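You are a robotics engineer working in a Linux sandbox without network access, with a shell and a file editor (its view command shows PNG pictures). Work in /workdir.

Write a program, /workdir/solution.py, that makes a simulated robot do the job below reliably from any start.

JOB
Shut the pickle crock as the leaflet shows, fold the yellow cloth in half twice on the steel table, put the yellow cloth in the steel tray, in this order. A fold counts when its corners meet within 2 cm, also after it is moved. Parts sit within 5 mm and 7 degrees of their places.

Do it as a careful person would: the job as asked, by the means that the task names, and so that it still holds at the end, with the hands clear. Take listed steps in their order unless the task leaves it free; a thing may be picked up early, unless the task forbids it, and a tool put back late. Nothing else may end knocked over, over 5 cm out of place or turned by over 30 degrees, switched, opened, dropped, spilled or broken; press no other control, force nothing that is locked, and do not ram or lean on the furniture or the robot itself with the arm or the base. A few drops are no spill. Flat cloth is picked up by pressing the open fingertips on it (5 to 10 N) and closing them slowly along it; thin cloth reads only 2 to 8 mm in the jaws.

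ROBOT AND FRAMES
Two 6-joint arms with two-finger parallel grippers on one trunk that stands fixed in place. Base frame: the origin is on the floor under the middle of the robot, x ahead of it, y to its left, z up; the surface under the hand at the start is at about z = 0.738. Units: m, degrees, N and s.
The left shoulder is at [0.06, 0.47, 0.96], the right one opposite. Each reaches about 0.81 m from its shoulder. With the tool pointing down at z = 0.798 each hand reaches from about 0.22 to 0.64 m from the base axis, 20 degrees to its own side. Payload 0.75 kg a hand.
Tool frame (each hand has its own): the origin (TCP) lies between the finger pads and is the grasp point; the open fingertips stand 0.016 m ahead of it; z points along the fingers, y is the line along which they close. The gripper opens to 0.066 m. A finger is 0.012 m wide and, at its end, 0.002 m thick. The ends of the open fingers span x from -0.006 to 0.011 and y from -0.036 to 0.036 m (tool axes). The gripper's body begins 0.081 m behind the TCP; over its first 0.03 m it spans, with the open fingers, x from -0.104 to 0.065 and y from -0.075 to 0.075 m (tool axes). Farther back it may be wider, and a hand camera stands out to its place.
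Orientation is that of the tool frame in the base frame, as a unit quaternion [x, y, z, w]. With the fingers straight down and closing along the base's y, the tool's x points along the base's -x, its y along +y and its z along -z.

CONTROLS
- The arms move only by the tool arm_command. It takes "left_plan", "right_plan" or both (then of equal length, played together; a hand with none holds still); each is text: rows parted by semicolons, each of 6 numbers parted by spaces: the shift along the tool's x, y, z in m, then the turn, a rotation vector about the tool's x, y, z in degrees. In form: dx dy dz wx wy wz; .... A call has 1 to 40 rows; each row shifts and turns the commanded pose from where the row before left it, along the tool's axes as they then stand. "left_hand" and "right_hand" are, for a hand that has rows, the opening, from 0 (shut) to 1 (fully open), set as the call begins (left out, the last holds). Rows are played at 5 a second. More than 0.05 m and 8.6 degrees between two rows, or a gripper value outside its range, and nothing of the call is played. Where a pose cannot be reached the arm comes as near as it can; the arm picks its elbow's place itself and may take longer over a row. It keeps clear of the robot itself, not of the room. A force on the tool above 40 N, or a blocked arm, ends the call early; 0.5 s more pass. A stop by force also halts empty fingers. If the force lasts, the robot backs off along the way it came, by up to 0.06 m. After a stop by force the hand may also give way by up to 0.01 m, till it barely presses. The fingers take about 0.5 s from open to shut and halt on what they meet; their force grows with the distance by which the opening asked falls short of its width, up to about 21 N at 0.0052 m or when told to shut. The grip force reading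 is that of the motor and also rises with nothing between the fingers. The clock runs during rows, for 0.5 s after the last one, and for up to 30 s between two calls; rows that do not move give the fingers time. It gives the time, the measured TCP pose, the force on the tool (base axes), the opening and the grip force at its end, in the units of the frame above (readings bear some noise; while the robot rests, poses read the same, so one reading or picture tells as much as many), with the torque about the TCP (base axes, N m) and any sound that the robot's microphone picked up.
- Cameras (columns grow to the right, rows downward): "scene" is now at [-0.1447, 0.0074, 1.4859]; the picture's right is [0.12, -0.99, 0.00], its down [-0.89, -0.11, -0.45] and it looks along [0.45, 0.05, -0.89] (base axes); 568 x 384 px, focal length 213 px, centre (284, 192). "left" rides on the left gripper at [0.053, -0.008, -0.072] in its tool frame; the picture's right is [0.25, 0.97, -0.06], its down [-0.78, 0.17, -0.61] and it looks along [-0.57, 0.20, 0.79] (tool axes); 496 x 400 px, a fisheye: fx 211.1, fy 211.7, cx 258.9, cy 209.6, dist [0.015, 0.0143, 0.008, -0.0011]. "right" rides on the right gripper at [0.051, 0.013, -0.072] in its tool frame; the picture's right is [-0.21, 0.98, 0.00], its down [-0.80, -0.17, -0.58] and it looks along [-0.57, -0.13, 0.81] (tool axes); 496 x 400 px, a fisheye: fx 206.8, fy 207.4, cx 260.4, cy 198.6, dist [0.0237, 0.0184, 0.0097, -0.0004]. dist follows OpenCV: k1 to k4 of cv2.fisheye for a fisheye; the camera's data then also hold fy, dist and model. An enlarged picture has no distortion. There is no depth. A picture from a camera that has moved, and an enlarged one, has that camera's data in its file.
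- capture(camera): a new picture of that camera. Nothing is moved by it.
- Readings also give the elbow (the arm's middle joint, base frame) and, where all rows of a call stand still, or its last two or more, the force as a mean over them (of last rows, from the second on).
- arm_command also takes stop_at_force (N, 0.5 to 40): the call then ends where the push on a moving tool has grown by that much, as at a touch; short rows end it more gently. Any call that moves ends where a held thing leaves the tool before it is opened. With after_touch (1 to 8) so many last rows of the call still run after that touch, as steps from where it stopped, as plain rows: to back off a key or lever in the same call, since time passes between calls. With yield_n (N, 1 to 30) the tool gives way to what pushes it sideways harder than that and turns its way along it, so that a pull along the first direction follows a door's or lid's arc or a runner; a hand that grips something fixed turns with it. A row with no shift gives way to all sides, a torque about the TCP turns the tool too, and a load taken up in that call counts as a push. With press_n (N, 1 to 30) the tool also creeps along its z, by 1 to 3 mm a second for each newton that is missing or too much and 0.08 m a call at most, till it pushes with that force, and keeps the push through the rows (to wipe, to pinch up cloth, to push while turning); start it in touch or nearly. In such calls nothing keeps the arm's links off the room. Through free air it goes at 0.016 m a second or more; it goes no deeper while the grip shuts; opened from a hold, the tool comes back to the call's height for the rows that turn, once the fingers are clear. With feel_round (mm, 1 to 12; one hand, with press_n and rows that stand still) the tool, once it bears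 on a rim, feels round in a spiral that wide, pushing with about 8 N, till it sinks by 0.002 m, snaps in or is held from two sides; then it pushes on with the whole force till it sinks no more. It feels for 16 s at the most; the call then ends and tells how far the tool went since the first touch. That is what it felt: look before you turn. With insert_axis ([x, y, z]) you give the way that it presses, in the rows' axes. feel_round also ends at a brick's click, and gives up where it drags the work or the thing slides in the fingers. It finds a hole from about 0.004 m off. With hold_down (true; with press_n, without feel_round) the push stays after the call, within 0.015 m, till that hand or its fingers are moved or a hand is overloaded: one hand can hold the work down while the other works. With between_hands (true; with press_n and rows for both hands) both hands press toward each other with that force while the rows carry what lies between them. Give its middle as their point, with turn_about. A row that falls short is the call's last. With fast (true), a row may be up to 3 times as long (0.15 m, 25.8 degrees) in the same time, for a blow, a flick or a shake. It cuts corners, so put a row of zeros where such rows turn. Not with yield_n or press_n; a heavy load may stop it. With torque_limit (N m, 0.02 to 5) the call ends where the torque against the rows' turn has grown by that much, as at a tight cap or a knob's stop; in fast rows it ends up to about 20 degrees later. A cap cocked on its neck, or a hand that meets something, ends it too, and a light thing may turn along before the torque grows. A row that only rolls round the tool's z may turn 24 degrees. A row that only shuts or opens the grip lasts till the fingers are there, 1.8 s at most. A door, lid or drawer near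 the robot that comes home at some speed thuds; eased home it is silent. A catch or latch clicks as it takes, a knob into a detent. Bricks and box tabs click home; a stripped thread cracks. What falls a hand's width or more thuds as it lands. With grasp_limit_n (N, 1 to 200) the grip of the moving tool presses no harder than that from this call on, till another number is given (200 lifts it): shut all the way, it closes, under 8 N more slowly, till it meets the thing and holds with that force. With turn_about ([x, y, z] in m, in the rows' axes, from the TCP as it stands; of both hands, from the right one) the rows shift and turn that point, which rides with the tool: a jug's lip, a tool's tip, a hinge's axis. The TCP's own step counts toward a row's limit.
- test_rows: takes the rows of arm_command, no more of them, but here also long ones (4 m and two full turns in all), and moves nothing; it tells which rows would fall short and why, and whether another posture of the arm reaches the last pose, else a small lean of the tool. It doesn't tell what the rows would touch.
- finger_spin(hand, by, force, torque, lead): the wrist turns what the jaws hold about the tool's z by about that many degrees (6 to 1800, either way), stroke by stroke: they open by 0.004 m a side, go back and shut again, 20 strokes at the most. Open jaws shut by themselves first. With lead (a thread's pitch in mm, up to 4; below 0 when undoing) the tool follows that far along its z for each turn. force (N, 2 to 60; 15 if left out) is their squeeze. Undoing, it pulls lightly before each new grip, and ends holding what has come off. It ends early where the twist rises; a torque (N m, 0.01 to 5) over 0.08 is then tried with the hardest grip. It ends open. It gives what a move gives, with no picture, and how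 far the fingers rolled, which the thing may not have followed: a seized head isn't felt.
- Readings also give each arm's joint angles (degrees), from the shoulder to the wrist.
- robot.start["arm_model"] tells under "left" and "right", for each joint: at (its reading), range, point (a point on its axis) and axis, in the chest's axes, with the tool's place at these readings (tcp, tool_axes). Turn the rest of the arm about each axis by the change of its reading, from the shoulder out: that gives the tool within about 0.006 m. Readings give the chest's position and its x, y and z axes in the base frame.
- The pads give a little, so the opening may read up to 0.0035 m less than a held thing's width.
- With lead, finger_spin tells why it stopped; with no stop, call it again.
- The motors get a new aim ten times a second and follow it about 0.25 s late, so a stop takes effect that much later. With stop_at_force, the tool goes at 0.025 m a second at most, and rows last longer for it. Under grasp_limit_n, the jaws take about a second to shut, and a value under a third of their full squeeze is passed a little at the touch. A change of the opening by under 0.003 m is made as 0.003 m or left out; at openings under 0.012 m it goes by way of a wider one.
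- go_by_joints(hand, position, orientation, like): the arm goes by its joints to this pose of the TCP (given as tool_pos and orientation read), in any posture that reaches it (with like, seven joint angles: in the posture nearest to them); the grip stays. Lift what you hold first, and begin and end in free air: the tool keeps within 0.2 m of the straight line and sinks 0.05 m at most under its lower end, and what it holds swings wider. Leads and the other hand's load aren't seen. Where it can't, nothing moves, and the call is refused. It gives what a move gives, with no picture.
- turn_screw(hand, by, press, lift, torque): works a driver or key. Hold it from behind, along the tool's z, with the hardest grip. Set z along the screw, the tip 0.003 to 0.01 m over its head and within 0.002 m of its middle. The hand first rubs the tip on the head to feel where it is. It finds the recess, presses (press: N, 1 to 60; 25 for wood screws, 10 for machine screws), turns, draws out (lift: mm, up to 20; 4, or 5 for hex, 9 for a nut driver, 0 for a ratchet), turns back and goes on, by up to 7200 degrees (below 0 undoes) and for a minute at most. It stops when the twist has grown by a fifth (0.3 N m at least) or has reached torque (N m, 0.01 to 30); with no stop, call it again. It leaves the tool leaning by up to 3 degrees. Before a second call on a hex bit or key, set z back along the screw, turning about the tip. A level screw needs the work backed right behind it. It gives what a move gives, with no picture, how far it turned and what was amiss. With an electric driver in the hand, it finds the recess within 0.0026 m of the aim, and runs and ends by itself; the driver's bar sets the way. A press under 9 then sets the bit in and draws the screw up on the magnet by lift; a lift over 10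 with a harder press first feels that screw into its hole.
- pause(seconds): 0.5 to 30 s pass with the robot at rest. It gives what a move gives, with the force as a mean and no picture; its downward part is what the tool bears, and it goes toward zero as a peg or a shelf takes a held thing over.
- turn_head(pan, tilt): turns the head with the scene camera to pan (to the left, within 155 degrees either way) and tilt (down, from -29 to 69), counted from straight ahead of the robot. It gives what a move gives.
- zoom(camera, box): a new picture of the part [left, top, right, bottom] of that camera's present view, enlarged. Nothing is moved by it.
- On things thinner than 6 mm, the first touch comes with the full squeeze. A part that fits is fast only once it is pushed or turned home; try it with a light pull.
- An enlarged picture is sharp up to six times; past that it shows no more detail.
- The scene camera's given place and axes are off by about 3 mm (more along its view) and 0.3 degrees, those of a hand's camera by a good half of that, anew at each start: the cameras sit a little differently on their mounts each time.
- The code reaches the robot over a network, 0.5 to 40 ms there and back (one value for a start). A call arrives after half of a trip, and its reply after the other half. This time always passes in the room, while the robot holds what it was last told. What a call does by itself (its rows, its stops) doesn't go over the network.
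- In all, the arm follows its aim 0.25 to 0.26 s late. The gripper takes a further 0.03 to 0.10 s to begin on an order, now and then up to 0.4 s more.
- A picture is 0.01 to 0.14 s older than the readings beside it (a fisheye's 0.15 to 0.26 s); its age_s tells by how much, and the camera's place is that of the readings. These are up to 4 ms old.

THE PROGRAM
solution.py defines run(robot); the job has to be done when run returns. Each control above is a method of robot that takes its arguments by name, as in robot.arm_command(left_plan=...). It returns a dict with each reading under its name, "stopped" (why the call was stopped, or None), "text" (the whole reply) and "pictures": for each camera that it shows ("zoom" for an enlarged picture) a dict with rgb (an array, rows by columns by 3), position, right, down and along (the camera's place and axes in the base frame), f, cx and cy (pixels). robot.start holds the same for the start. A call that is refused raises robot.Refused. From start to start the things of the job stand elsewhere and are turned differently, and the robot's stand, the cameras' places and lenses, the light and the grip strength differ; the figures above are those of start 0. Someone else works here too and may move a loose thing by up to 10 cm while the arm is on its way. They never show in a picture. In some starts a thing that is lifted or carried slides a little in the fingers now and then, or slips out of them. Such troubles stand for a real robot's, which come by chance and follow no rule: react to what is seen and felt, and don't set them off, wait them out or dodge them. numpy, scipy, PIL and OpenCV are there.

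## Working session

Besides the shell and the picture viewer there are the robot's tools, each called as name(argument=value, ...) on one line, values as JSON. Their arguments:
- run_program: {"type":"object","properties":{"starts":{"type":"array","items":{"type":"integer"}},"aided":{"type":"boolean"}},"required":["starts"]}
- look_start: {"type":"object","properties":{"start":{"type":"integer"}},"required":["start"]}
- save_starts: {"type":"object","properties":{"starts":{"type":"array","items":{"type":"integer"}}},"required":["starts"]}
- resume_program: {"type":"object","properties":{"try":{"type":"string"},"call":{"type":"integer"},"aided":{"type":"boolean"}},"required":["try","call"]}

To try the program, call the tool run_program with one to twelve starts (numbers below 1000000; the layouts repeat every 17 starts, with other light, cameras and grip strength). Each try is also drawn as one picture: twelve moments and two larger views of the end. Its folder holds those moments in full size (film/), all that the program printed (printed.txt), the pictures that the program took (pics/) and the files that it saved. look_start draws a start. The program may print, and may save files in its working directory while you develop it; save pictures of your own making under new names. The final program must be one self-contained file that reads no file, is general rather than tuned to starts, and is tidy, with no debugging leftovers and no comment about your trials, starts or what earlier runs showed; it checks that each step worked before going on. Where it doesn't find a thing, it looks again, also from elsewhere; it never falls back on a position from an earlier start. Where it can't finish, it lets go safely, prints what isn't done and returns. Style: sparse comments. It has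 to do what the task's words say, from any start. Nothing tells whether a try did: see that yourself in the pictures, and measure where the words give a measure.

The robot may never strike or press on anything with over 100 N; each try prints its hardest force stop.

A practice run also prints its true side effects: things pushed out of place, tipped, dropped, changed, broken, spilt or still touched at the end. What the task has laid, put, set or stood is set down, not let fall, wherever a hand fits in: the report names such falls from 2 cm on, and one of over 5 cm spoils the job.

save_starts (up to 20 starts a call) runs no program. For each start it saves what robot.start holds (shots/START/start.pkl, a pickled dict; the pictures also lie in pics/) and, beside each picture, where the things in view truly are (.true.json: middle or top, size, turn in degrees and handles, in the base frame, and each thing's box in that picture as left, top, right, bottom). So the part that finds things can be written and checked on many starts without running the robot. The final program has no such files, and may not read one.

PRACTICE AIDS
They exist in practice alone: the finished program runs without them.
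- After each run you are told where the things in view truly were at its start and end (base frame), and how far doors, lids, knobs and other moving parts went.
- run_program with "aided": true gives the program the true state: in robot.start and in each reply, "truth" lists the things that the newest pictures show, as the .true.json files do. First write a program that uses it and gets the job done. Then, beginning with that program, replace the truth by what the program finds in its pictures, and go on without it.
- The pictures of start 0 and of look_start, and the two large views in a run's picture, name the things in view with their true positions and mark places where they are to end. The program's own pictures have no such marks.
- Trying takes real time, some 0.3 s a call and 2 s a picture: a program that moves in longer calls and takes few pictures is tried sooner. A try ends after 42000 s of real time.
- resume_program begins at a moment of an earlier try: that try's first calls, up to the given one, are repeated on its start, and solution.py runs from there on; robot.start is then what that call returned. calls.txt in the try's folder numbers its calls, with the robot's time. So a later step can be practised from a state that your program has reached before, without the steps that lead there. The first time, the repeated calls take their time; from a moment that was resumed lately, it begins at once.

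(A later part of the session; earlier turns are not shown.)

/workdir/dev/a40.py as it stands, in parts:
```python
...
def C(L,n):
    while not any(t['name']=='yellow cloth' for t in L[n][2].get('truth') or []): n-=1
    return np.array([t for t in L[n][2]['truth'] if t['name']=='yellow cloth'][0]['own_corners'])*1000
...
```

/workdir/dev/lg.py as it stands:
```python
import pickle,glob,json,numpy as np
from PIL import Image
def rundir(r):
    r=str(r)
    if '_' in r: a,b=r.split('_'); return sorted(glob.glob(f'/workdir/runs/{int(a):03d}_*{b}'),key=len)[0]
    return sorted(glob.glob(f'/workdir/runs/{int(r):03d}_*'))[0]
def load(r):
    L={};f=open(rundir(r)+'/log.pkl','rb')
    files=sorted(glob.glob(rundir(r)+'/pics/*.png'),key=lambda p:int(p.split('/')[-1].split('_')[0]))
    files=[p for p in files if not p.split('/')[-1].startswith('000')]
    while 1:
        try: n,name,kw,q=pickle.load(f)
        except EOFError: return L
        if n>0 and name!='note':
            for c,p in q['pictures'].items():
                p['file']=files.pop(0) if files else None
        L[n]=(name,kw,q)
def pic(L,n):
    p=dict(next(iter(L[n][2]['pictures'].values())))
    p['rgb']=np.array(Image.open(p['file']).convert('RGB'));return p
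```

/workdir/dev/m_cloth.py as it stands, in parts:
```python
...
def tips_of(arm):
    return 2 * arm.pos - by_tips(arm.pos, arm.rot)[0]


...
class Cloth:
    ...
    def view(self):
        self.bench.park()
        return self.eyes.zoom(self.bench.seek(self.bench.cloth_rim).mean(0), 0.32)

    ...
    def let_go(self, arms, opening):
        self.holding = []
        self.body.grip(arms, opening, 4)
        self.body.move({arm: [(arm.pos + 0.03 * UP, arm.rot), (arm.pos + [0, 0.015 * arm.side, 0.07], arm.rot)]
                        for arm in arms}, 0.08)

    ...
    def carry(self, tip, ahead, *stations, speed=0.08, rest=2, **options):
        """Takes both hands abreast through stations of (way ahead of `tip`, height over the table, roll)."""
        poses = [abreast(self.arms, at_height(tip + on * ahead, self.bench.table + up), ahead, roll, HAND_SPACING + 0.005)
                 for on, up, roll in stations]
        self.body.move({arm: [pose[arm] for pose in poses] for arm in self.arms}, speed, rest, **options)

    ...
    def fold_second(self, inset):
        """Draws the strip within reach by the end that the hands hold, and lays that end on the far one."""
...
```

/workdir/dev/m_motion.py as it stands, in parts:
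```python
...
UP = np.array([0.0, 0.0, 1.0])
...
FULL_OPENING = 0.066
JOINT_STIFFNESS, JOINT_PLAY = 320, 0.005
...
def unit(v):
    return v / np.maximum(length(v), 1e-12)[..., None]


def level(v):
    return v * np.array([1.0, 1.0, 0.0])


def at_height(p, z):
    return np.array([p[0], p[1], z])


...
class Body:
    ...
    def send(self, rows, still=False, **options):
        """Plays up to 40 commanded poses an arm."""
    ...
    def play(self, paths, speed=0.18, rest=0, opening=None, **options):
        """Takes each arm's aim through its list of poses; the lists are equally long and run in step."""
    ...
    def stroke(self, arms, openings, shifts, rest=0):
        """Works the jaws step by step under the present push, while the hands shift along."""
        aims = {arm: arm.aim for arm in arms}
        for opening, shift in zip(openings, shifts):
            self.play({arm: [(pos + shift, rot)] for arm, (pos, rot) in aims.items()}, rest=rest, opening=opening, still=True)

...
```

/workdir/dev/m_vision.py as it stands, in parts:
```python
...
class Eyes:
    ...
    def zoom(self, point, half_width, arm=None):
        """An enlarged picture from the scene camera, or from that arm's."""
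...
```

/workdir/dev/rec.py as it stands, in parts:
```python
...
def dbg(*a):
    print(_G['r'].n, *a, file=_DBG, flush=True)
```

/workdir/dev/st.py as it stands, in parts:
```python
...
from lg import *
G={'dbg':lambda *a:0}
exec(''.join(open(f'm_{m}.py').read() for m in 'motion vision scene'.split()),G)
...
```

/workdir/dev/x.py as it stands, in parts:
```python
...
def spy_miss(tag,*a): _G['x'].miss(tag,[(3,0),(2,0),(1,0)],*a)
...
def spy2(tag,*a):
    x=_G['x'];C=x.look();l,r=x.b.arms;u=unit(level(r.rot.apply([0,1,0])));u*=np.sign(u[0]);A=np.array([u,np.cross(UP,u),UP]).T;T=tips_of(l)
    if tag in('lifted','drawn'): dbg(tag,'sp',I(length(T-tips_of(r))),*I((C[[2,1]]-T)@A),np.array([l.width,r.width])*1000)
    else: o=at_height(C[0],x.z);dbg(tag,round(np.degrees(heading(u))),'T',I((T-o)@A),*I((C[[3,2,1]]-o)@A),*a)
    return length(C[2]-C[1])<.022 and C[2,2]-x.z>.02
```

```bash
cd /workdir/dev; cat > a82.py <<'EOF'
from a40 import *
D_=[]
for d in sorted(glob.glob('/workdir/runs/*_start*')):
    r=int(d.split('/')[-1][:3])
    if r<71 or r in(79,90,91,92) or not os.path.exists(d+'/dbg.txt'): continue
    s=d.split('start')[-1];D=[l.split() for l in open(d+'/dbg.txt')];D=[l for l in D if len(l)>1];tags=[l[1] for l in D]
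    K=[k for k in range(len(D)) if tags[k]=='pinch' and 'trim' in tags[k-3:k] and 'FOLD2' not in tags[:k] and 'corners' in tags[k-4:k]]
    if not K: continue
    L=load(f'{r}_start{s}')
    for att,k in enumerate(K):
        a=max(int(l[0]) for l in D[:k] if l[1]=='press');n=int(D[k][0]);t=max(int(l[0]) for l in D[:k] if l[1]=='trim')
        ns=list(range(a,n+1))
        rec=dict(id=f'{r}_{s}',att=att,n=ns,t=t,C=np.array([C(L,j) for j in ns]),C0=C(L,t))
        for h in('left','right'):
            q=[L[j][2] for j in ns]
            rec[h]=dict(w=np.array([x[h+'_gripper_width']*1000 for x in q]),tip=np.array([np.array(x[h+'_tool_pos'])*1000+Rot.from_quat(x[h+'_orientation']).apply([0,0,16]) for x in q]),
              F=np.array([x[h+'_wrist_force'] for x in q]),T=np.array([x[h+'_ft_torque'] for x in q]),y=np.array([Rot.from_quat(x[h+'_orientation']).apply([0,1,0]) for x in q]),
              pre=np.array([np.array(L[j][2][h+'_tool_pos'])*1000+Rot.from_quat(L[j][2][h+'_orientation']).apply([0,0,16]) for j in range(t,a+1) if L[j][0]=='arm_command']))
        D_.append(rec)
pickle.dump(D_,open('/tmp/pin.pkl','wb'));print(len(D_))
EOF
python a82.py; cat > a83.py <<'EOF'
import pickle,numpy as np
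D=pickle.load(open('/tmp/pin.pkl','rb'))
f=lambda v:' '.join('%d'%round(x) for x in v)
for r in D:
    if not r['id'].startswith('96'): continue
    l=r['left'];w=l['w'];x=l['tip'][:,0]-l['tip'][0,0];inner=x+(w-w[0])/2;outer=inner-w+w[0]
    c=r['C']-r['C0']
    print(r['id'],r['att'],'w',*w[-4:].round(1),'| in',f(inner[1:-2:2]),'| C1-out',f((c[:,1,0]-outer)[:-2]),'z',f(c[1:-2:2,1,2]),'| C2-out',f((c[:,2,0]-outer)[:-2]),'d0',f((r['C0'][2]-r['C0'][1])))
EOF
python a83.py
```

```text
118
96_15 0 w 11.9 3.3 3.3 3.3 | in 1 1 2 0 2 | C1-out 1 1 -5 -7 -10 -11 -11 -11 -11 -7 z 0 1 7 4 7 | C2-out 1 1 -5 -7 -9 -4 -3 -1 -2 -6 d0 1 -1 -6
96_16 0 w 5.5 3.2 3.1 3.1 | in 0 2 3 3 3 | C1-out 2 3 -3 -5 -8 -9 -7 -9 -11 -8 z 0 1 3 4 -1 | C2-out 1 2 -4 -6 -8 -8 -11 -6 -7 -7 d0 2 -2 -7
96_17 0 w 5.5 3.4 3.2 3.2 | in 0 0 -2 -1 -2 | C1-out 5 5 0 -3 -4 -3 -5 -7 -9 -9 z -1 0 5 4 0 | C2-out 5 5 -1 -1 -1 -7 -4 1 -2 -1 d0 0 -4 -7
96_20 0 w 5.7 3.4 3.4 3.4 | in 0 1 1 0 1 | C1-out 3 4 -2 -6 -7 -7 -7 -10 -14 -14 z -1 -1 9 6 1 | C2-out 4 4 -1 -4 -5 -5 4 1 -4 -5 d0 0 -3 -7
96_21 0 w 11.7 9.4 9.7 9.4 | in 0 0 0 1 3 | C1-out 6 6 -1 -6 -8 -7 -7 -7 -7 -7 z 0 -1 17 20 21 | C2-out 6 7 0 -5 -10 -14 -17 -15 -15 -14 d0 1 -1 -3
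96_21 1 w 8.3 8.3 4.4 4.4 | in 1 0 2 3 5 | C1-out 1 2 -5 -9 -10 -13 -14 -14 -16 -16 z -2 -2 4 7 7 | C2-out 1 2 -5 -8 -14 -19 -20 -18 -18 -19 d0 2 -1 -4
96_22 0 w 12.2 12.2 12.2 12.2 | in 0 2 -1 -2 0 | C1-out 2 2 -3 -5 -7 -7 -6 -6 -7 -6 z -1 7 14 17 17 | C2-out 2 2 -2 -4 -7 -8 -9 -8 -8 -7 d0 -1 -6 -3
96_22 1 w 11.8 11.8 11.8 11.8 | in 0 -2 -1 0 2 | C1-out 4 5 -2 -7 -7 -7 -7 -7 -8 -7 z -3 4 14 16 16 | C2-out 3 3 -4 -6 -6 -7 -9 -10 -10 -10 d0 -1 -8 -4
96_22 2 w 8.7 8.4 4.2 4.2 | in 0 -1 -1 -1 1 | C1-out 3 3 -3 -7 -9 -11 -11 -14 -14 -15 z 0 -1 2 3 0 | C2-out 3 3 -3 -6 -4 -7 -12 -14 -14 -11 d0 0 -9 -6
96_23 0 w 9.9 8.4 8.0 8.0 | in 0 -1 -2 -3 0 | C1-out 6 6 -1 -4 -5 -6 -5 -6 -6 -6 z -1 -2 5 5 7 | C2-out 5 5 -2 -2 -3 -2 -5 -4 -3 -1 d0 0 -8 -7
96_23 1 w 5.7 4.2 4.2 4.2 | in 0 0 0 1 0 | C1-out 8 8 1 -6 -9 -9 -11 -13 -19 -19 z -3 -3 0 3 -2 | C2-out 3 3 -4 -10 -11 -16 -18 -17 -11 -11 d0 0 -8 -10
96_24 0 w 7.4 7.4 4.6 4.6 | in 0 0 -3 -2 -1 | C1-out 6 6 0 -3 -4 -4 -3 -5 -6 -6 z 0 0 6 4 2 | C2-out 6 6 0 0 2 8 7 5 2 2 d0 1 -1 -6
96_25 0 w 5.9 3.6 3.4 3.4 | in 0 2 1 2 0 | C1-out 3 4 -3 -5 -7 -6 -6 -7 -6 -5 z 1 1 7 5 -1 | C2-out 2 3 -3 -5 -9 -12 -1 -2 -4 -5 d0 2 -3 -6
96_26 0 w 11.5 10.2 9.6 9.6 | in 0 -3 -1 -1 2 | C1-out 3 4 -4 -8 -7 -7 -8 -9 -9 -9 z -3 -3 17 18 18 | C2-out 4 4 -4 -7 -6 -7 -8 -8 -8 -8 d0 0 -7 -5
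96_26 1 w 5.9 5.9 3.1 3.1 | in 0 0 0 1 1 | C1-out 4 4 -1 -8 -10 -13 -11 -12 -12 -11 z 0 0 6 15 16 | C2-out 3 3 -3 -10 -13 -14 -7 -9 -13 -12 d0 7 -18 -4
96_27 0 w 6.9 6.9 3.3 3.3 | in 1 2 4 3 4 | C1-out 1 1 -4 -8 -10 -11 -9 -10 -10 -10 z 0 0 7 11 11 | C2-out 1 2 -3 -8 -7 -14 -5 -5 -7 -6 d0 1 -4 -7
96_28 0 w 6.7 6.6 3.5 3.5 | in 0 0 0 0 2 | C1-out 5 5 1 -5 -5 -6 -6 -6 -4 -4 z -3 -4 8 8 4 | C2-out 5 5 0 -4 -7 -10 -10 -10 -5 -5 d0 0 -3 -5
```

```bash
cd /workdir/dev; for s in 21 22 23 26 15; do echo == $s; grep -E "state|corners|trim|press|pinch| end" ../runs/096_start$s/dbg.txt | grep -B4 -A2 -m1 trim | cut -c1-70; done; sed -n '185,205p' ../runs/096_start22/calls.txt | cut -c1-80; cat r20.py; cat t40.py
```

```text
== 21
202 state [395 191   2] [6 3 1] [  -3 -394    1] [  -4 -395    4] 1
219 state [734 127   2] [ 3 -6  1] [-386   18    1] [-387   19    4] 1
219 end -7 -10
220 corners [-1  3]
224 trim [-4  0] [0 0]
240 press 15 z1 r-1 z1 r-0
251 pinch [9.4 4.8] [14 10]
== 22
175 state [335 135   3] [ 4 -1  1] [  -2 -398    1] [  -8 -398    4] 1
192 state [620  66   5] [ 2 -5  1] [-337   -3    1] [-336    3    4] 1
192 end -16 -7
193 corners [-4  6]
197 trim [-4  2] [-3  0]
207 press 5 z1 r-1 z1 r0
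218 pinch [12.2  6.5] [15 16]
== 23
216 state [376 137   1] [15 -2  1] [   5 -397    1] [  -2 -397    8] 1
234 state [722 125   1] [ -2 -16   1] [-392   -1    1] [-392    7    8
234 end -15 -10
235 corners [-1  9]
239 trim [-6  1] [1 0]
254 press 13 z2 r-1 z2 r-1
265 pinch [8.  4.2] [18 17]
== 26
212 state [346  75   2] [12  2  1] [   1 -396    1] [  -5 -396    6] 1
229 state [575  88   3] [12  0  1] [-306  -22    1] [-306  -15    6] 1
229 end -8 2
230 corners [-1  7]
234 trim [3 6] [4 0]
250 press 14 z3 r-1 z0 r0
261 pinch [9.6 3.1] [19 16]
== 15
180 state [327 202   2] [7 2 1] [  -4 -396    1] [  -6 -397    7] 1
199 state [632  44   2] [ 1 -6  1] [-367   17    1] [-368   18    7] 1
199 end -12 -12
200 corners [-2  1]
204 trim [-2  6] [-3  0]
220 press 13 z4 r0 z2 r0
231 pinch [3.3 4.2] [16 26]
185 298.9 s arm_command
186 300.2 s arm_command
187 301.6 s arm_command
188 303.3 s arm_command
189 307.5 s arm_command
190 307.5 s zoom
191 307.6 s zoom
192 307.7 s zoom
193 307.8 s zoom
194 311.9 s arm_command
195 314.3 s arm_command
196 314.3 s zoom
197 314.4 s zoom
198 317.0 s arm_command
199 319.6 s arm_command
200 322.1 s arm_command
201 324.6 s arm_command
202 327.2 s arm_command
203 328.7 s arm_command
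204 330.3 s arm_command
205 331.8 s arm_command
def close(x,corner):
    a=x.b.left
    rot=least_lean(a,[corner+[-0.02,0.05,.06]],-0.9)
    x.b.move({a:[by_tips(corner+[-0.06,0.12,.2],rot),by_tips(corner+[-0.02,0.05,.05],rot)]},rest=3,opening=FULL_OPENING)
    x.B.eyes.zoom(corner+[-.02,-.025,.005],.06,a);spy_miss('close')
def main(x):
    c=x.c;c.folds=2
    corner,ahead=c.find_end(c.view(),1);right=np.cross(ahead,UP)
    close(x,corner)
    out=unit(ahead-right)
    arm,rot=c.along_diagonal(corner,out,.06)
    c.spread_jaws({arm:by_tips(corner-.056*out,Rot.from_rotvec(.04*np.cross(out,UP))*rot)},out)
    close(x,corner)
    rot=least_lean(arm,[corner+.05*UP],heading(out)-np.pi/2)
    c.press({arm:by_tips(corner-.022*out+.003*UP,rot)},.004,18);c.let_go([arm],.004)
    close(x,corner)
def main(x):
    dbg('CROCK',x.r.last['clock'] if 'clock' in x.r.last else 0)
    c=x.c
    persist(c.fold,12);spy_miss('FOLD2')
    t=x.r.T['cloth tray']['top'];c.put_in_tray();T=x.r.T
    spy_miss('TRAY',I(np.subtract(T['yellow cloth']['centre'],T['cloth tray']['top']))[:2],I(length(np.subtract(t,T['cloth tray']['top']))))
```

```bash
cd /workdir/dev; python st.py 096 22:190,207 21:217,240 26:227,250 15:197,220 23:232,254; cat > r30.py <<'EOF'
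def main(x):
    c=x.c;c.folds=1;b=x.b;l=b.left;arms=b.arms
    ahead=unit(level(l.rot.apply([0,1,0])));ahead*=np.sign(ahead[0])
    opening=.049;widths=np.linspace(opening,0,9);aims={a:a.aim for a in arms}
    for k,w in enumerate(widths):
        b.play({a:[(p+(JOINT_PLAY+(opening-w)/2)*ahead,R)] for a,(p,R) in aims.items()},opening=w,still=True)
        if k in(0,3,4,5,6,8): x.B.eyes.zoom(tips_of(l)+[0,.012,.008],.036,l)
    spy_miss('shut',l.width,b.right.width)
    aims={a:a.aim for a in arms}
    for w in np.linspace(.02,.066,5):
        b.play({a:[(p-(w/2+.002)*ahead,R)] for a,(p,R) in aims.items()},opening=w,still=True,rest=1)
    x.B.eyes.zoom(tips_of(l)+[0,.012,.008],.045,l);spy_miss('open')
    c.let_go(arms,FULL_OPENING);c.view();spy_miss('free')
EOF
./mk r30.py; cat zs.py; cat cr.py
```

```text
# zs.py RUN_startS cols scale slice  : zooms by index
import sys
from lg import *; from mont import mont
F=[]
for a in sys.argv[3:]:
    r,ix=a.split(':');L=load(r);Z=[q['pictures']['zoom']['file'] for n,(name,kw,q) in L.items() if name=='zoom'];print(len(Z))
    F+=[Z[int(i)] for i in ix.split(',')]
mont(F,'/workdir/v/a.png',int(sys.argv[1]),float(sys.argv[2]))
import sys
from lg import *
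cols,half,px=int(sys.argv[1]),float(sys.argv[2]),int(sys.argv[3]);I=[]
for a in sys.argv[4:]:
    r,ns=a.split(':');L=load(r);Z=[n for n in L if L[n][0]=='zoom']
    for n in ns.split(','):
        n=Z[int(n[1:])] if n[0]=='z' else int(n)
        p=L[n][2]['pictures']['zoom'];i=Image.open(p['file']).convert('RGB');w,h=i.size;k=half*w
        if L[n][1]['camera']!='scene': i=i.rotate(np.degrees(np.arctan2(p['right'][2],-p['down'][2])),Image.BICUBIC)
        I.append(i.crop((int(w/2-k),int(h/2-k),int(w/2+k),int(h/2+k))).resize((px,px),Image.BICUBIC))
W=Image.new('RGB',(cols*(px+2),-(-len(I)//cols)*(px+2)))
for k,i in enumerate(I): W.paste(i,(k%cols*(px+2),k//cols*(px+2)))
W.save('/workdir/v/a.png')Traceback (most recent call last):
  File "/workdir/dev/st.py", line 21, in <module>
    B=G['Bench'](Replay(L,st));B.survey()
                               ~~~~~~~~^^
  File "<string>", line 516, in survey
  File "<string>", line 498, in seek
  File "<string>", line 512, in take_stock
  File "<string>", line 592, in calibrate
  File "<string>", line 350, in find_mount
NameError: name 'I' is not defined
```

resume_program(try="096_start22", call=207, aided=true)

```text
start 22: the program ran to its end; ended at 335 s after 0 calls; force stops 0; side effects: drying cloth is still touched; picture: runs/097_start22/film.png
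truly, at the start (base frame, m): wooden disc middle [0.353, 0.369, 0.775], turned -75.0 degrees; stone ring middle [0.469, 0.216, 0.763], turned -86.0 degrees; stone ring middle [0.568, 0.213, 0.763], turned -21.0 degrees; crock lid middle [0.326, 0.231, 0.775], turned -86.0 degrees; yellow cloth middle [0.465, -0.062, 0.747], its own corners [[0.312, 0.13, 0.747], [0.324, -0.267, 0.751], [0.622, -0.254, 0.747], [0.606, 0.143, 0.748]], 100% lying open; steel table top [0.605, -0.038, 0.746], turned -86.0 degrees; cloth tray top [0.458, -0.4, 0.75], turned -92.0 degrees; crock work board middle [0.426, 0.285, 0.75], turned -86.0 degrees; pickle crock middle [0.526, 0.334, 0.804], turned -86.0 degrees
truly, at the end (base frame, m): wooden disc middle [0.527, 0.334, 0.829], turned -73.0 degrees; stone ring middle [0.527, 0.334, 0.823], turned -161.0 degrees; stone ring middle [0.528, 0.335, 0.84], turned -115.0 degrees; crock lid middle [0.527, 0.333, 0.867], turned -61.0 degrees; yellow cloth middle [0.468, -0.004, 0.749], its own corners [[0.614, 0.067, 0.751], [0.28, 0.068, 0.749], [0.279, 0.063, 0.747], [0.616, 0.062, 0.747]], 45% lying open; steel table top [0.605, -0.038, 0.746], turned -86.0 degrees; cloth tray top [0.458, -0.4, 0.75], turned -92.0 degrees; crock work board middle [0.426, 0.285, 0.75], turned -86.0 degrees; pickle crock middle [0.526, 0.334, 0.804], turned -86.0 degrees; steel tray middle [0.458, -0.4, 0.757], turned -92.0 degrees; pickle crock leaflet middle [0.733, -0.114, 0.879], turned -83.0 degrees
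```

resume_program(try="096_start15", call=220, aided=true)

```text
start 15: the program ran to its end; ended at 349 s after 0 calls; force stops 0; side effects: drying cloth is still touched; picture: runs/098_start15/film.png
truly, at the start (base frame, m): wooden disc middle [0.378, 0.405, 0.765], turned -88.0 degrees; stone ring middle [0.437, 0.264, 0.753], turned -109.0 degrees; stone ring middle [0.518, 0.269, 0.753], turned -73.0 degrees; crock lid middle [0.302, 0.3, 0.765], turned -88.0 degrees; yellow cloth middle [0.397, 0.006, 0.737], its own corners [[0.24, 0.195, 0.737], [0.259, -0.201, 0.741], [0.556, -0.184, 0.737], [0.535, 0.213, 0.738]], 100% lying open; steel table top [0.572, 0.021, 0.736], turned -88.0 degrees; cloth tray top [0.423, -0.313, 0.74], turned -85.0 degrees; pickle crock middle [0.506, 0.396, 0.794], turned -88.0 degrees; crock work board middle [0.404, 0.35, 0.74], turned -88.0 degrees; steel tray middle [0.423, -0.313, 0.747], turned -85.0 degrees
truly, at the end (base frame, m): wooden disc middle [0.507, 0.396, 0.819], turned -86.0 degrees; stone ring middle [0.509, 0.396, 0.813], turned -89.0 degrees; stone ring middle [0.508, 0.397, 0.83], turned -134.0 degrees; crock lid middle [0.505, 0.397, 0.857], turned -61.0 degrees; yellow cloth middle [0.456, -0.012, 0.739], its own corners [[0.631, 0.046, 0.738], [0.264, 0.064, 0.744], [0.265, 0.062, 0.737], [0.632, 0.04, 0.737]], 48% lying open; steel table top [0.572, 0.021, 0.736], turned -88.0 degrees; steel tray middle [0.423, -0.313, 0.747], turned -85.0 degrees; crock work board middle [0.404, 0.35, 0.74], turned -88.0 degrees; pickle crock middle [0.506, 0.396, 0.794], turned -88.0 degrees
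```

resume_program(try="096_start21", call=240, aided=true)

```text
start 21: the program ran to its end; ended at 380 s after 0 calls; force stops 0; side effects: drying cloth is still touched; picture: runs/099_start21/film.png
truly, at the start (base frame, m): wooden disc middle [0.449, 0.383, 0.765], turned -85.0 degrees; stone ring middle [0.465, 0.249, 0.753], turned 122.0 degrees; stone ring middle [0.652, 0.248, 0.751], turned 105.0 degrees; crock lid middle [0.379, 0.274, 0.765], turned -85.0 degrees; yellow cloth middle [0.555, -0.011, 0.737], its own corners [[0.394, 0.175, 0.737], [0.422, -0.221, 0.741], [0.719, -0.196, 0.737], [0.687, 0.2, 0.737]], 100% lying open; steel table top [0.664, 0.012, 0.736], turned -85.0 degrees; cloth tray top [0.581, -0.352, 0.74], turned -100.0 degrees; crock work board middle [0.478, 0.33, 0.74], turned -85.0 degrees; pickle crock middle [0.576, 0.382, 0.794], turned -85.0 degrees; steel tray middle [0.581, -0.352, 0.747], turned -100.0 degrees
truly, at the end (base frame, m): wooden disc middle [0.577, 0.382, 0.819], turned -81.0 degrees; stone ring middle [0.577, 0.383, 0.813], turned 141.0 degrees; stone ring middle [0.577, 0.382, 0.83], turned 78.0 degrees; crock lid middle [0.577, 0.382, 0.857], turned -62.0 degrees; yellow cloth middle [0.543, 0.064, 0.738], its own corners [[0.737, 0.124, 0.738], [0.356, 0.142, 0.74], [0.357, 0.141, 0.737], [0.74, 0.118, 0.737]], 50% lying open; steel table top [0.664, 0.012, 0.736], turned -85.0 degrees; cloth tray top [0.581, -0.352, 0.74], turned -100.0 degrees; crock work board middle [0.478, 0.33, 0.74], turned -85.0 degrees; pickle crock middle [0.577, 0.382, 0.794], turned -85.0 degrees; steel tray middle [0.581, -0.352, 0.747], turned -100.0 degrees
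```

```bash
cd /workdir/dev; sed -i "s/G={'dbg':lambda \*a:0}/G={'dbg':lambda *a:0,'I':lambda *a:0}/" st.py; python st.py 096 22:190,207 21:217,240 26:227,250 15:197,220 23:232,254 && ./mk r30.py && echo ok
```

```text
Traceback (most recent call last):
  File "/workdir/dev/st.py", line 33, in <module>
    assert name=='arm_command',(a,n,name,[k for k in range(n-6,n+6) if L[k][0]=='arm_command'])
           ^^^^^^^^^^^^^^^^^^^
AssertionError: ('22:190,207', 190, 'zoom', [184, 185, 186, 187, 188, 189, 194, 195])
```

```bash
cd /workdir/dev; python st.py 096 22:189,207 21:216,240 26:226,250 15:196,220 23:231,254 && ./mk r30.py && echo ok
```

```text
ok
```

resume_program(try="096_start22", call=207, aided=true)

```text
start 22: the program ran to its end; ended at 357 s after 29 calls; force stops 0; side effects: none; picture: runs/100_start22/film.png
truly, at the start (base frame, m): wooden disc middle [0.353, 0.369, 0.775], turned -75.0 degrees; stone ring middle [0.469, 0.216, 0.763], turned -86.0 degrees; stone ring middle [0.568, 0.213, 0.763], turned -21.0 degrees; crock lid middle [0.326, 0.231, 0.775], turned -86.0 degrees; yellow cloth middle [0.465, -0.062, 0.747], its own corners [[0.312, 0.13, 0.747], [0.324, -0.267, 0.751], [0.622, -0.254, 0.747], [0.606, 0.143, 0.748]], 100% lying open; steel table top [0.605, -0.038, 0.746], turned -86.0 degrees; cloth tray top [0.458, -0.4, 0.75], turned -92.0 degrees; crock work board middle [0.426, 0.285, 0.75], turned -86.0 degrees; pickle crock middle [0.526, 0.334, 0.804], turned -86.0 degrees
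truly, at the end (base frame, m): crock lid middle [0.527, 0.333, 0.867], turned -61.0 degrees; yellow cloth middle [0.471, -0.002, 0.749], its own corners [[0.614, 0.067, 0.751], [0.292, 0.073, 0.752], [0.291, 0.07, 0.747], [0.616, 0.062, 0.747]], 44% lying open; steel table top [0.605, -0.038, 0.746], turned -86.0 degrees; cloth tray top [0.458, -0.4, 0.75], turned -92.0 degrees; steel tray middle [0.458, -0.4, 0.757], turned -92.0 degrees; pickle crock middle [0.526, 0.334, 0.804], turned -86.0 degrees; crock work board middle [0.426, 0.285, 0.75], turned -86.0 degrees
```

resume_program(try="096_start15", call=220, aided=true)

```text
start 15: the program ran to its end; ended at 371 s after 29 calls; force stops 0; side effects: none; picture: runs/101_start15/film.png
truly, at the start (base frame, m): wooden disc middle [0.378, 0.405, 0.765], turned -88.0 degrees; stone ring middle [0.437, 0.264, 0.753], turned -109.0 degrees; stone ring middle [0.518, 0.269, 0.753], turned -73.0 degrees; crock lid middle [0.302, 0.3, 0.765], turned -88.0 degrees; yellow cloth middle [0.397, 0.006, 0.737], its own corners [[0.24, 0.195, 0.737], [0.259, -0.201, 0.741], [0.556, -0.184, 0.737], [0.535, 0.213, 0.738]], 100% lying open; steel table top [0.572, 0.021, 0.736], turned -88.0 degrees; cloth tray top [0.423, -0.313, 0.74], turned -85.0 degrees; pickle crock middle [0.506, 0.396, 0.794], turned -88.0 degrees; crock work board middle [0.404, 0.35, 0.74], turned -88.0 degrees; steel tray middle [0.423, -0.313, 0.747], turned -85.0 degrees
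truly, at the end (base frame, m): crock lid middle [0.505, 0.397, 0.857], turned -61.0 degrees; yellow cloth middle [0.451, -0.008, 0.739], its own corners [[0.631, 0.046, 0.738], [0.273, 0.067, 0.76], [0.284, 0.064, 0.758], [0.632, 0.04, 0.737]], 48% lying open; steel table top [0.572, 0.021, 0.736], turned -88.0 degrees; cloth tray top [0.423, -0.313, 0.74], turned -85.0 degrees; pickle crock middle [0.506, 0.396, 0.794], turned -88.0 degrees; crock work board middle [0.404, 0.35, 0.74], turned -88.0 degrees; steel tray middle [0.423, -0.313, 0.747], turned -85.0 degrees
```

resume_program(try="096_start21", call=240, aided=true)

```text
start 21: the program ran to its end; ended at 402 s after 29 calls; force stops 0; side effects: none; picture: runs/102_start21/film.png
truly, at the start (base frame, m): wooden disc middle [0.449, 0.383, 0.765], turned -85.0 degrees; stone ring middle [0.465, 0.249, 0.753], turned 122.0 degrees; stone ring middle [0.652, 0.248, 0.751], turned 105.0 degrees; crock lid middle [0.379, 0.274, 0.765], turned -85.0 degrees; yellow cloth middle [0.555, -0.011, 0.737], its own corners [[0.394, 0.175, 0.737], [0.422, -0.221, 0.741], [0.719, -0.196, 0.737], [0.687, 0.2, 0.737]], 100% lying open; steel table top [0.664, 0.012, 0.736], turned -85.0 degrees; cloth tray top [0.581, -0.352, 0.74], turned -100.0 degrees; crock work board middle [0.478, 0.33, 0.74], turned -85.0 degrees; pickle crock middle [0.576, 0.382, 0.794], turned -85.0 degrees; steel tray middle [0.581, -0.352, 0.747], turned -100.0 degrees
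truly, at the end (base frame, m): crock lid middle [0.577, 0.382, 0.857], turned -62.0 degrees; yellow cloth middle [0.548, 0.065, 0.738], its own corners [[0.737, 0.124, 0.738], [0.365, 0.144, 0.74], [0.369, 0.142, 0.737], [0.74, 0.118, 0.737]], 48% lying open; steel table top [0.664, 0.012, 0.736], turned -85.0 degrees; cloth tray top [0.581, -0.352, 0.74], turned -100.0 degrees; pickle crock middle [0.577, 0.382, 0.794], turned -85.0 degrees; crock work board middle [0.478, 0.33, 0.74], turned -85.0 degrees; steel tray middle [0.581, -0.352, 0.747], turned -100.0 degrees
```

```bash
cd /workdir/dev; ls ../runs | tail -3; cat ../runs/10[012]_*/dbg.txt; python cr.py 7 0.5 270 100_start22:z0,z1,z2,z3,z4,z5,z6 101_start15:z0,z1,z2,z3,z4,z5,z6 102_start21:z0,z1,z2,z3,z4,z5,z6
```

```text
100_start22
101_start15
102_start21
18 shut [ 2 -5] [-303   -7] [-303   -4] [ 5 12  2  1] 0.4 max 305 305 0.0103 0.008
24 open [ 2 -5] [-312    0] [-311    4] [5 5 1 1] 0.41 max 314 314
29 free [ 2 -5] [-323    3] [-322    6] [5 6 1 1] 0.44 max 325 325
18 shut [ 1 -6] [-325   -3] [-328    9] [ 2 17 17  1] 0.44 max 329 330 0.0042 0.0099
24 open [ 1 -6] [-328   13] [-339   14] [ 2 25 21  1] 0.45 max 341 341
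29 free [ 1 -6] [-347   18] [-358   21] [ 2 24 22  1] 0.48 max 360 361
18 shut [ 3 -6] [-352    9] [-347   11] [ 2 35  1  1] 0.46 max 355 355 0.003 0.0074
24 open [ 3 -6] [-360   19] [-364   21] [2 3 1 1] 0.48 max 368 368
29 free [ 3 -6] [-368   18] [-372   20] [2 4 1 1] 0.48 max 376 376
```

View /workdir/v/a.png

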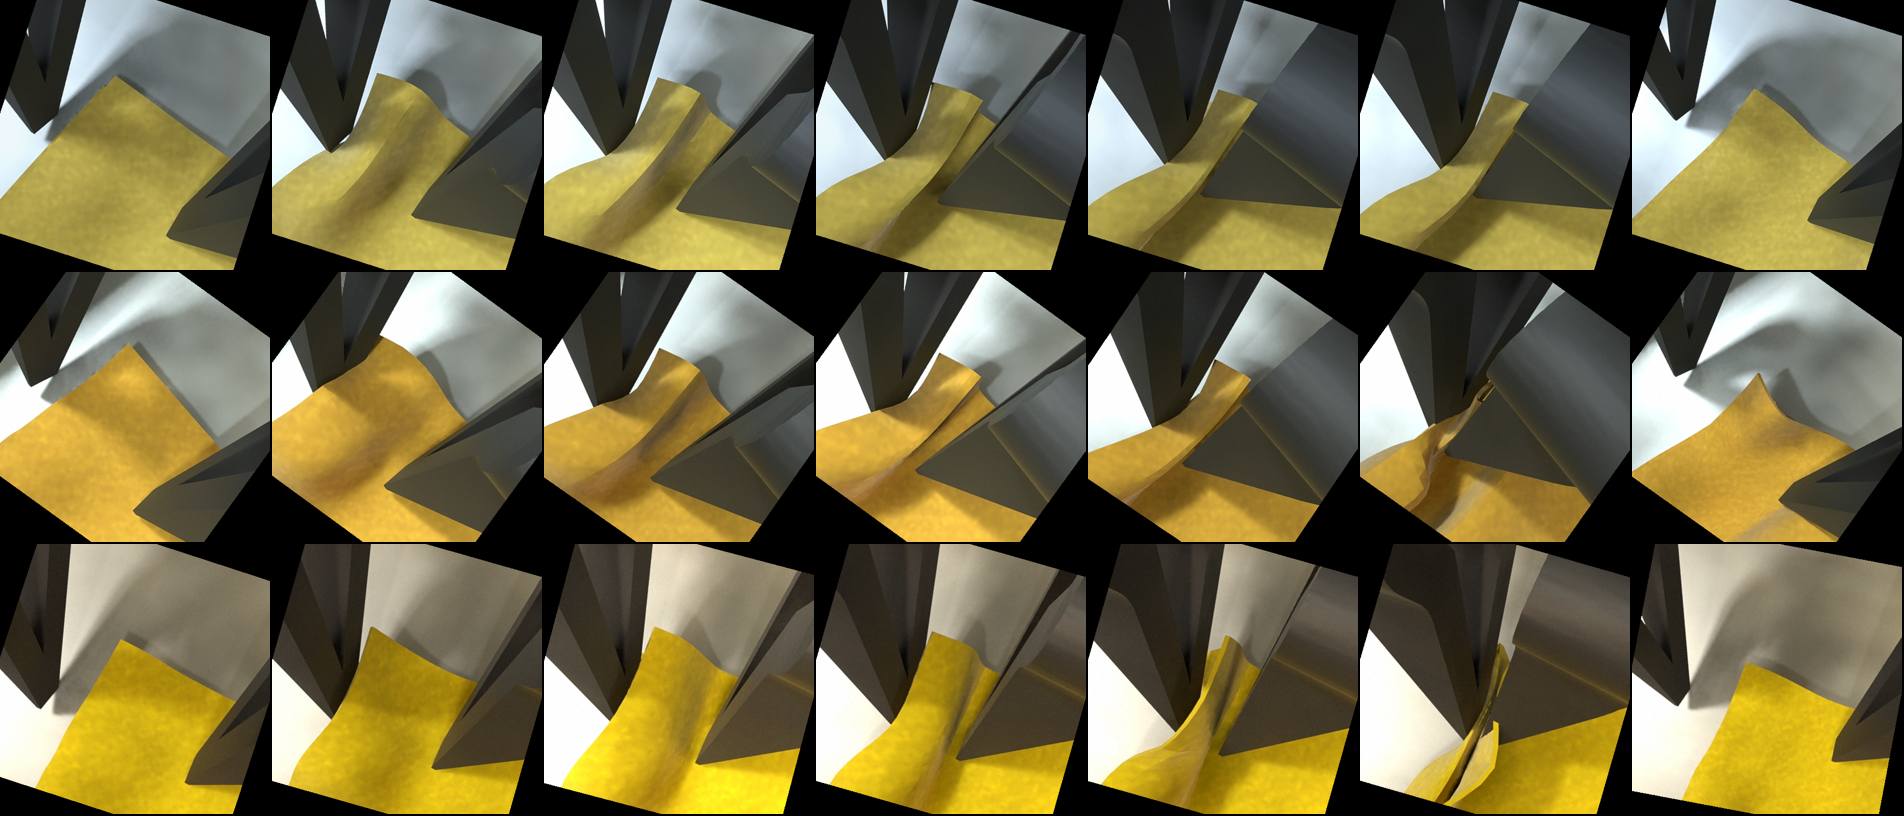

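```bash
cd /workdir/dev; [ -f /tmp/pin.pkl ] || python a82.py; cat > a84.py <<'EOF'
import pickle,numpy as np
D=pickle.load(open('/tmp/pin.pkl','rb'));R=[]
for r in D:
    if r['att']: continue
    l=r['left'];w=l['w'];x=l['tip'][:,0]-l['tip'][0,0];inner=x+(w-w[0])/2;outer=inner-w+w[0]
    if len(w)!=12: continue
    c=r['C']-r['C0']
    g=lambda k:np.interp([-34,-30],-w[:8],(c[:,k,0]-outer)[:8]).mean()
    R.append((w[0]+(g(1)+g(2))/2,g(1)-g(2),inner[3:6].mean(),c[0,1,0],c[0,2,0],(r['C0'][2]-r['C0'][1])[0],(r['C0'][2]-r['C0'][1])[1],(r['C0'][2]-r['C0'][1])[2],l['F'][1:7,2].mean(),l['tip'][0,0]-l['pre'][1,0],c[6,1,2],w[-1],int(r['id'].split('_')[1])%17))
R=np.array(R);R=R[R[:,0].argsort()];j=R[:,-2]>5.6
print('intake g1-g2 inner c1 c2 dx dy dz F drift z w L')
print(R[j].mean(0).round(1),R[j].std(0).round(1),j.sum());print(R[~j].mean(0).round(1),R[~j].std(0).round(1),(~j).sum())
print(' '.join(f'{a:.0f}{"J" if b else "."}' for a,b in zip(R[:,0],j)))
k=(R[:,0]-(R[:,3]+R[:,4])/2).argsort();print(' '.join(f'{a:.0f}{"J" if b else "."}' for a,b in zip((R[:,0]-(R[:,3]+R[:,4])/2)[k],j[k])))
for col in(8,12):
    k=R[:,col].argsort();print(' '.join(f'{a:.0f}{"J" if b else "."}' for a,b in zip(R[k,col],j[k])))
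EOF
python a84.py
```

```text
intake g1-g2 inner c1 c2 dx dy dz F drift z w L
[41.5 -0.4  0.5  3.2  2.9 -1.4 -1.4 -7.6 13.   2.5 11.3  9.   5.2] [2.3 3.  1.3 2.  1.6 7.6 7.4 5.1 2.4 1.5 4.4 1.9 4.3] 28
[42.2  0.5  0.3  3.7  3.5  0.1 -3.  -6.4 13.5  3.3  5.5  3.7  6.3] [2.4 3.4 1.5 1.9 2.  5.8 8.  3.2 2.6 1.8 5.3 0.9 4.7] 56
36J 37. 37J 38. 38. 38. 39J 39J 39J 39. 39. 40J 40. 40. 40. 40. 40J 40. 40. 40J 40J 41. 41. 41. 41. 41J 41. 41. 41J 41J 41. 41J 41. 41J 41J 41. 41. 41J 41. 41. 42. 42. 42. 42J 42. 42. 42. 42J 42. 42. 42. 43. 43. 43. 43. 43J 43. 43J 43J 43. 43J 43. 43J 43. 43. 43. 43J 44J 44. 44. 44. 45. 45J 46. 46. 46. 46. 46. 46J 46. 46J 47. 48. 48.
33. 34J 34. 35. 35J 35J 35J 36. 36. 36. 36J 37J 37J 37. 37. 37J 37J 37. 37. 37. 37. 37. 37. 37. 37J 37. 38J 38. 38. 38J 38. 38. 38J 38J 38. 38. 38. 38J 39. 39. 39. 39. 39. 39. 39. 39. 39. 39. 39J 39. 39J 39. 39. 39. 39J 39. 39J 39. 40. 40J 40. 40. 40. 40J 40. 40. 40. 40. 40. 40J 41. 41. 41. 41. 41J 41J 41J 41J 42. 42. 42J 42J 42. 43.
7. 8. 8. 8J 9. 9J 9. 9J 9. 9J 9J 9. 10. 10. 10J 10. 10. 11J 11. 11J 11. 11J 11. 12J 12. 12. 12. 13J 13. 13. 13. 14J 14J 14J 14. 14J 14. 14. 14J 14J 14. 14. 14. 14. 14. 14J 15. 15. 15J 15J 15J 15. 15J 15. 15. 15J 15. 15. 15. 15J 15. 15. 15. 15. 15J 16. 16. 16. 16J 16. 16. 16. 16. 16. 16. 16. 16. 16. 16J 16. 17. 17. 17J 17.
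0. 0. 1J 1. 1. 1J 1J 1J 1. 1J 1. 1J 1. 1. 1J 1. 2J 2. 2. 2J 2. 2J 2. 2. 2. 2. 2. 2J 2. 2J 2. 3J 3. 3. 3J 4J 4. 4. 4. 5. 5. 5. 5J 5. 6J 6J 6. 6J 6. 7. 7. 7. 7. 7. 8J 8. 8. 8. 8J 9. 9J 9J 9. 9. 10. 10J 10. 10. 11. 11. 11J 11. 12. 12. 12. 13J 13. 14J 15. 15. 15J 16. 16. 16.
```

```bash
cd /workdir/dev; cat > a85.py <<'EOF'
import pickle,numpy as np
D=pickle.load(open('/tmp/pin.pkl','rb'))
for h in('left','right'):
    R=sorted((r[h]['w'][-3],r[h]['w'][-1]) for r in D if r[h]['w'][-3]>5)
    print(h,' '.join(f'{a:.0f}>{b:.0f}' for a,b in R))
EOF
python a85.py; cat > r31.py <<'EOF'
def main(x):
    c=x.c;c.folds=1;b=x.b;l=b.left;arms=b.arms
    ahead=unit(level(l.rot.apply([0,1,0])));ahead*=np.sign(ahead[0]);tip=at_height(tips_of(l),x.z)
    opening=.049;widths=np.linspace(opening,0,9)
    b.stroke(arms,widths,np.outer(JOINT_PLAY+(opening-widths)/2,ahead))
    def rep(t): x.B.eyes.zoom(tips_of(l)+[0,.012,.008],.036,l);spy2('lifted');spy_miss(t,l.width,b.right.width,l.force)
    rep('shut')
    for op in(.025,.037,.049):
        if l.width<.006: break
        w=np.linspace(.016,op,3);b.stroke([l],w,np.outer(-2*JOINT_PLAY-w/2,ahead))
        rep('open')
        w=np.linspace(op,0,int(op/.005));b.stroke([l],w,np.outer(2*JOINT_PLAY+(op-w)/2,ahead))
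        rep('again')
    c.holding=list(arms)
    for _ in range(2):
        b.send({arm: [(arm.reading[0] + up * UP, arm.aim[1]) for up in (0, 0.006, 0.012, 0.015, 0.015)] for arm in arms}, still=True)
    c.carry(tip,ahead,(0.033,0.055,0));spy2('lifted')
    c.fold_second(.025);c.view();spy_miss('FOLD2')
EOF
grep -n "JOINT_PLAY" m_motion.py; ./mk r31.py && echo ok
```

```text
left 5>5 6>3 6>5 6>2 6>4 6>2 6>4 6>5 6>5 7>4 7>4 7>4 7>4 7>3 7>6 7>3 7>5 7>2 7>4 7>4 7>3 7>5 8>5 8>5 8>4 8>5 8>6 8>3 8>4 8>4 8>4 8>6 8>5 8>6 8>8 8>4 8>8 8>4 8>5 8>6 8>8 8>8 8>8 9>7 9>8 9>8 9>8 9>9 9>8 9>4 9>4 9>8 9>3 9>4 9>8 9>9 10>10 10>9 10>10 10>4 10>9 10>10 10>6 10>10 11>11 11>11 11>11 11>11 11>11 12>12 12>12 12>12 12>12 12>12
right 6>4 6>5 6>6 6>2 6>5 6>5 6>4 6>3 6>4 6>4 6>5 6>6 6>5 6>3 6>3 7>4 7>5 7>5 7>5 7>4 7>5 7>5 7>3 7>3 7>4 7>5 7>4 7>5 7>5 8>4 8>3 8>8 8>5 8>6 8>6 8>4 8>6 8>4 8>4 8>5 8>8 9>4 9>6 9>9 9>9 9>9 10>10 10>10 10>10 10>10 10>10 11>11 11>11 12>12 12>12 12>12
20:JOINT_STIFFNESS, JOINT_PLAY = 320, 0.005
ok
```

resume_program(try="096_start22", call=207, aided=true)

```text
start 22: the program ran to its end; ended at 460 s after 114 calls; force stops 0; side effects: none; picture: runs/103_start22/film.png
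truly, at the start (base frame, m): wooden disc middle [0.353, 0.369, 0.775], turned -75.0 degrees; stone ring middle [0.469, 0.216, 0.763], turned -86.0 degrees; stone ring middle [0.568, 0.213, 0.763], turned -21.0 degrees; crock lid middle [0.326, 0.231, 0.775], turned -86.0 degrees; yellow cloth middle [0.465, -0.062, 0.747], its own corners [[0.312, 0.13, 0.747], [0.324, -0.267, 0.751], [0.622, -0.254, 0.747], [0.606, 0.143, 0.748]], 100% lying open; steel table top [0.605, -0.038, 0.746], turned -86.0 degrees; cloth tray top [0.458, -0.4, 0.75], turned -92.0 degrees; crock work board middle [0.426, 0.285, 0.75], turned -86.0 degrees; pickle crock middle [0.526, 0.334, 0.804], turned -86.0 degrees
truly, at the end (base frame, m): crock lid middle [0.527, 0.333, 0.867], turned -61.0 degrees; yellow cloth middle [0.398, -0.012, 0.75], its own corners [[0.481, 0.066, 0.749], [0.488, 0.069, 0.751], [0.48, 0.067, 0.753], [0.484, 0.061, 0.747]], 26% lying open; steel table top [0.605, -0.038, 0.746], turned -86.0 degrees; cloth tray top [0.458, -0.4, 0.75], turned -92.0 degrees; steel tray middle [0.458, -0.4, 0.757], turned -92.0 degrees; pickle crock middle [0.526, 0.334, 0.804], turned -86.0 degrees; crock work board middle [0.426, 0.285, 0.75], turned -86.0 degrees
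```

resume_program(try="096_start26", call=250, aided=true)

```text
start 26: the program ran to its end; ended at 528 s after 99 calls; force stops 0; side effects: none; picture: runs/104_start26/film.png
truly, at the start (base frame, m): wooden disc middle [0.426, 0.297, 0.767], turned -110.0 degrees; stone ring middle [0.441, 0.129, 0.755], turned -9.0 degrees; stone ring middle [0.627, 0.124, 0.751], turned 57.0 degrees; crock lid middle [0.338, 0.17, 0.767], turned -95.0 degrees; yellow cloth middle [0.425, -0.126, 0.739], its own corners [[0.296, 0.083, 0.739], [0.258, -0.312, 0.743], [0.555, -0.337, 0.739], [0.59, 0.059, 0.74]], 100% lying open; steel table top [0.569, -0.141, 0.738], turned -95.0 degrees; cloth tray top [0.423, -0.456, 0.742], turned -94.0 degrees; crock work board middle [0.446, 0.207, 0.742], turned -95.0 degrees; pickle crock middle [0.552, 0.239, 0.796], turned -95.0 degrees; steel tray middle [0.423, -0.456, 0.749], turned -94.0 degrees
truly, at the end (base frame, m): crock lid middle [0.542, 0.233, 0.859], turned -76.0 degrees; yellow cloth middle [0.414, -0.008, 0.742], its own corners [[0.479, 0.079, 0.739], [0.499, 0.084, 0.744], [0.492, 0.079, 0.745], [0.484, 0.069, 0.739]], 27% lying open; steel table top [0.569, -0.141, 0.738], turned -95.0 degrees; cloth tray top [0.423, -0.456, 0.742], turned -94.0 degrees; steel tray middle [0.423, -0.456, 0.749], turned -94.0 degrees
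```

resume_program(try="096_start21", call=240, aided=true)

```text
start 21: the program ran to its end; ended at 467 s after 70 calls; force stops 0; side effects: none; picture: runs/105_start21/film.png
truly, at the start (base frame, m): wooden disc middle [0.449, 0.383, 0.765], turned -85.0 degrees; stone ring middle [0.465, 0.249, 0.753], turned 122.0 degrees; stone ring middle [0.652, 0.248, 0.751], turned 105.0 degrees; crock lid middle [0.379, 0.274, 0.765], turned -85.0 degrees; yellow cloth middle [0.555, -0.011, 0.737], its own corners [[0.394, 0.175, 0.737], [0.422, -0.221, 0.741], [0.719, -0.196, 0.737], [0.687, 0.2, 0.737]], 100% lying open; steel table top [0.664, 0.012, 0.736], turned -85.0 degrees; cloth tray top [0.581, -0.352, 0.74], turned -100.0 degrees; crock work board middle [0.478, 0.33, 0.74], turned -85.0 degrees; pickle crock middle [0.576, 0.382, 0.794], turned -85.0 degrees; steel tray middle [0.581, -0.352, 0.747], turned -100.0 degrees
truly, at the end (base frame, m): crock lid middle [0.577, 0.382, 0.857], turned -62.0 degrees; yellow cloth middle [0.424, 0.05, 0.739], its own corners [[0.507, 0.123, 0.738], [0.519, 0.125, 0.738], [0.509, 0.13, 0.743], [0.509, 0.118, 0.737]], 27% lying open; steel table top [0.664, 0.012, 0.736], turned -85.0 degrees; cloth tray top [0.581, -0.352, 0.74], turned -100.0 degrees; pickle crock middle [0.577, 0.382, 0.794], turned -85.0 degrees; crock work board middle [0.478, 0.33, 0.74], turned -85.0 degrees; steel tray middle [0.581, -0.352, 0.747], turned -100.0 degrees
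```

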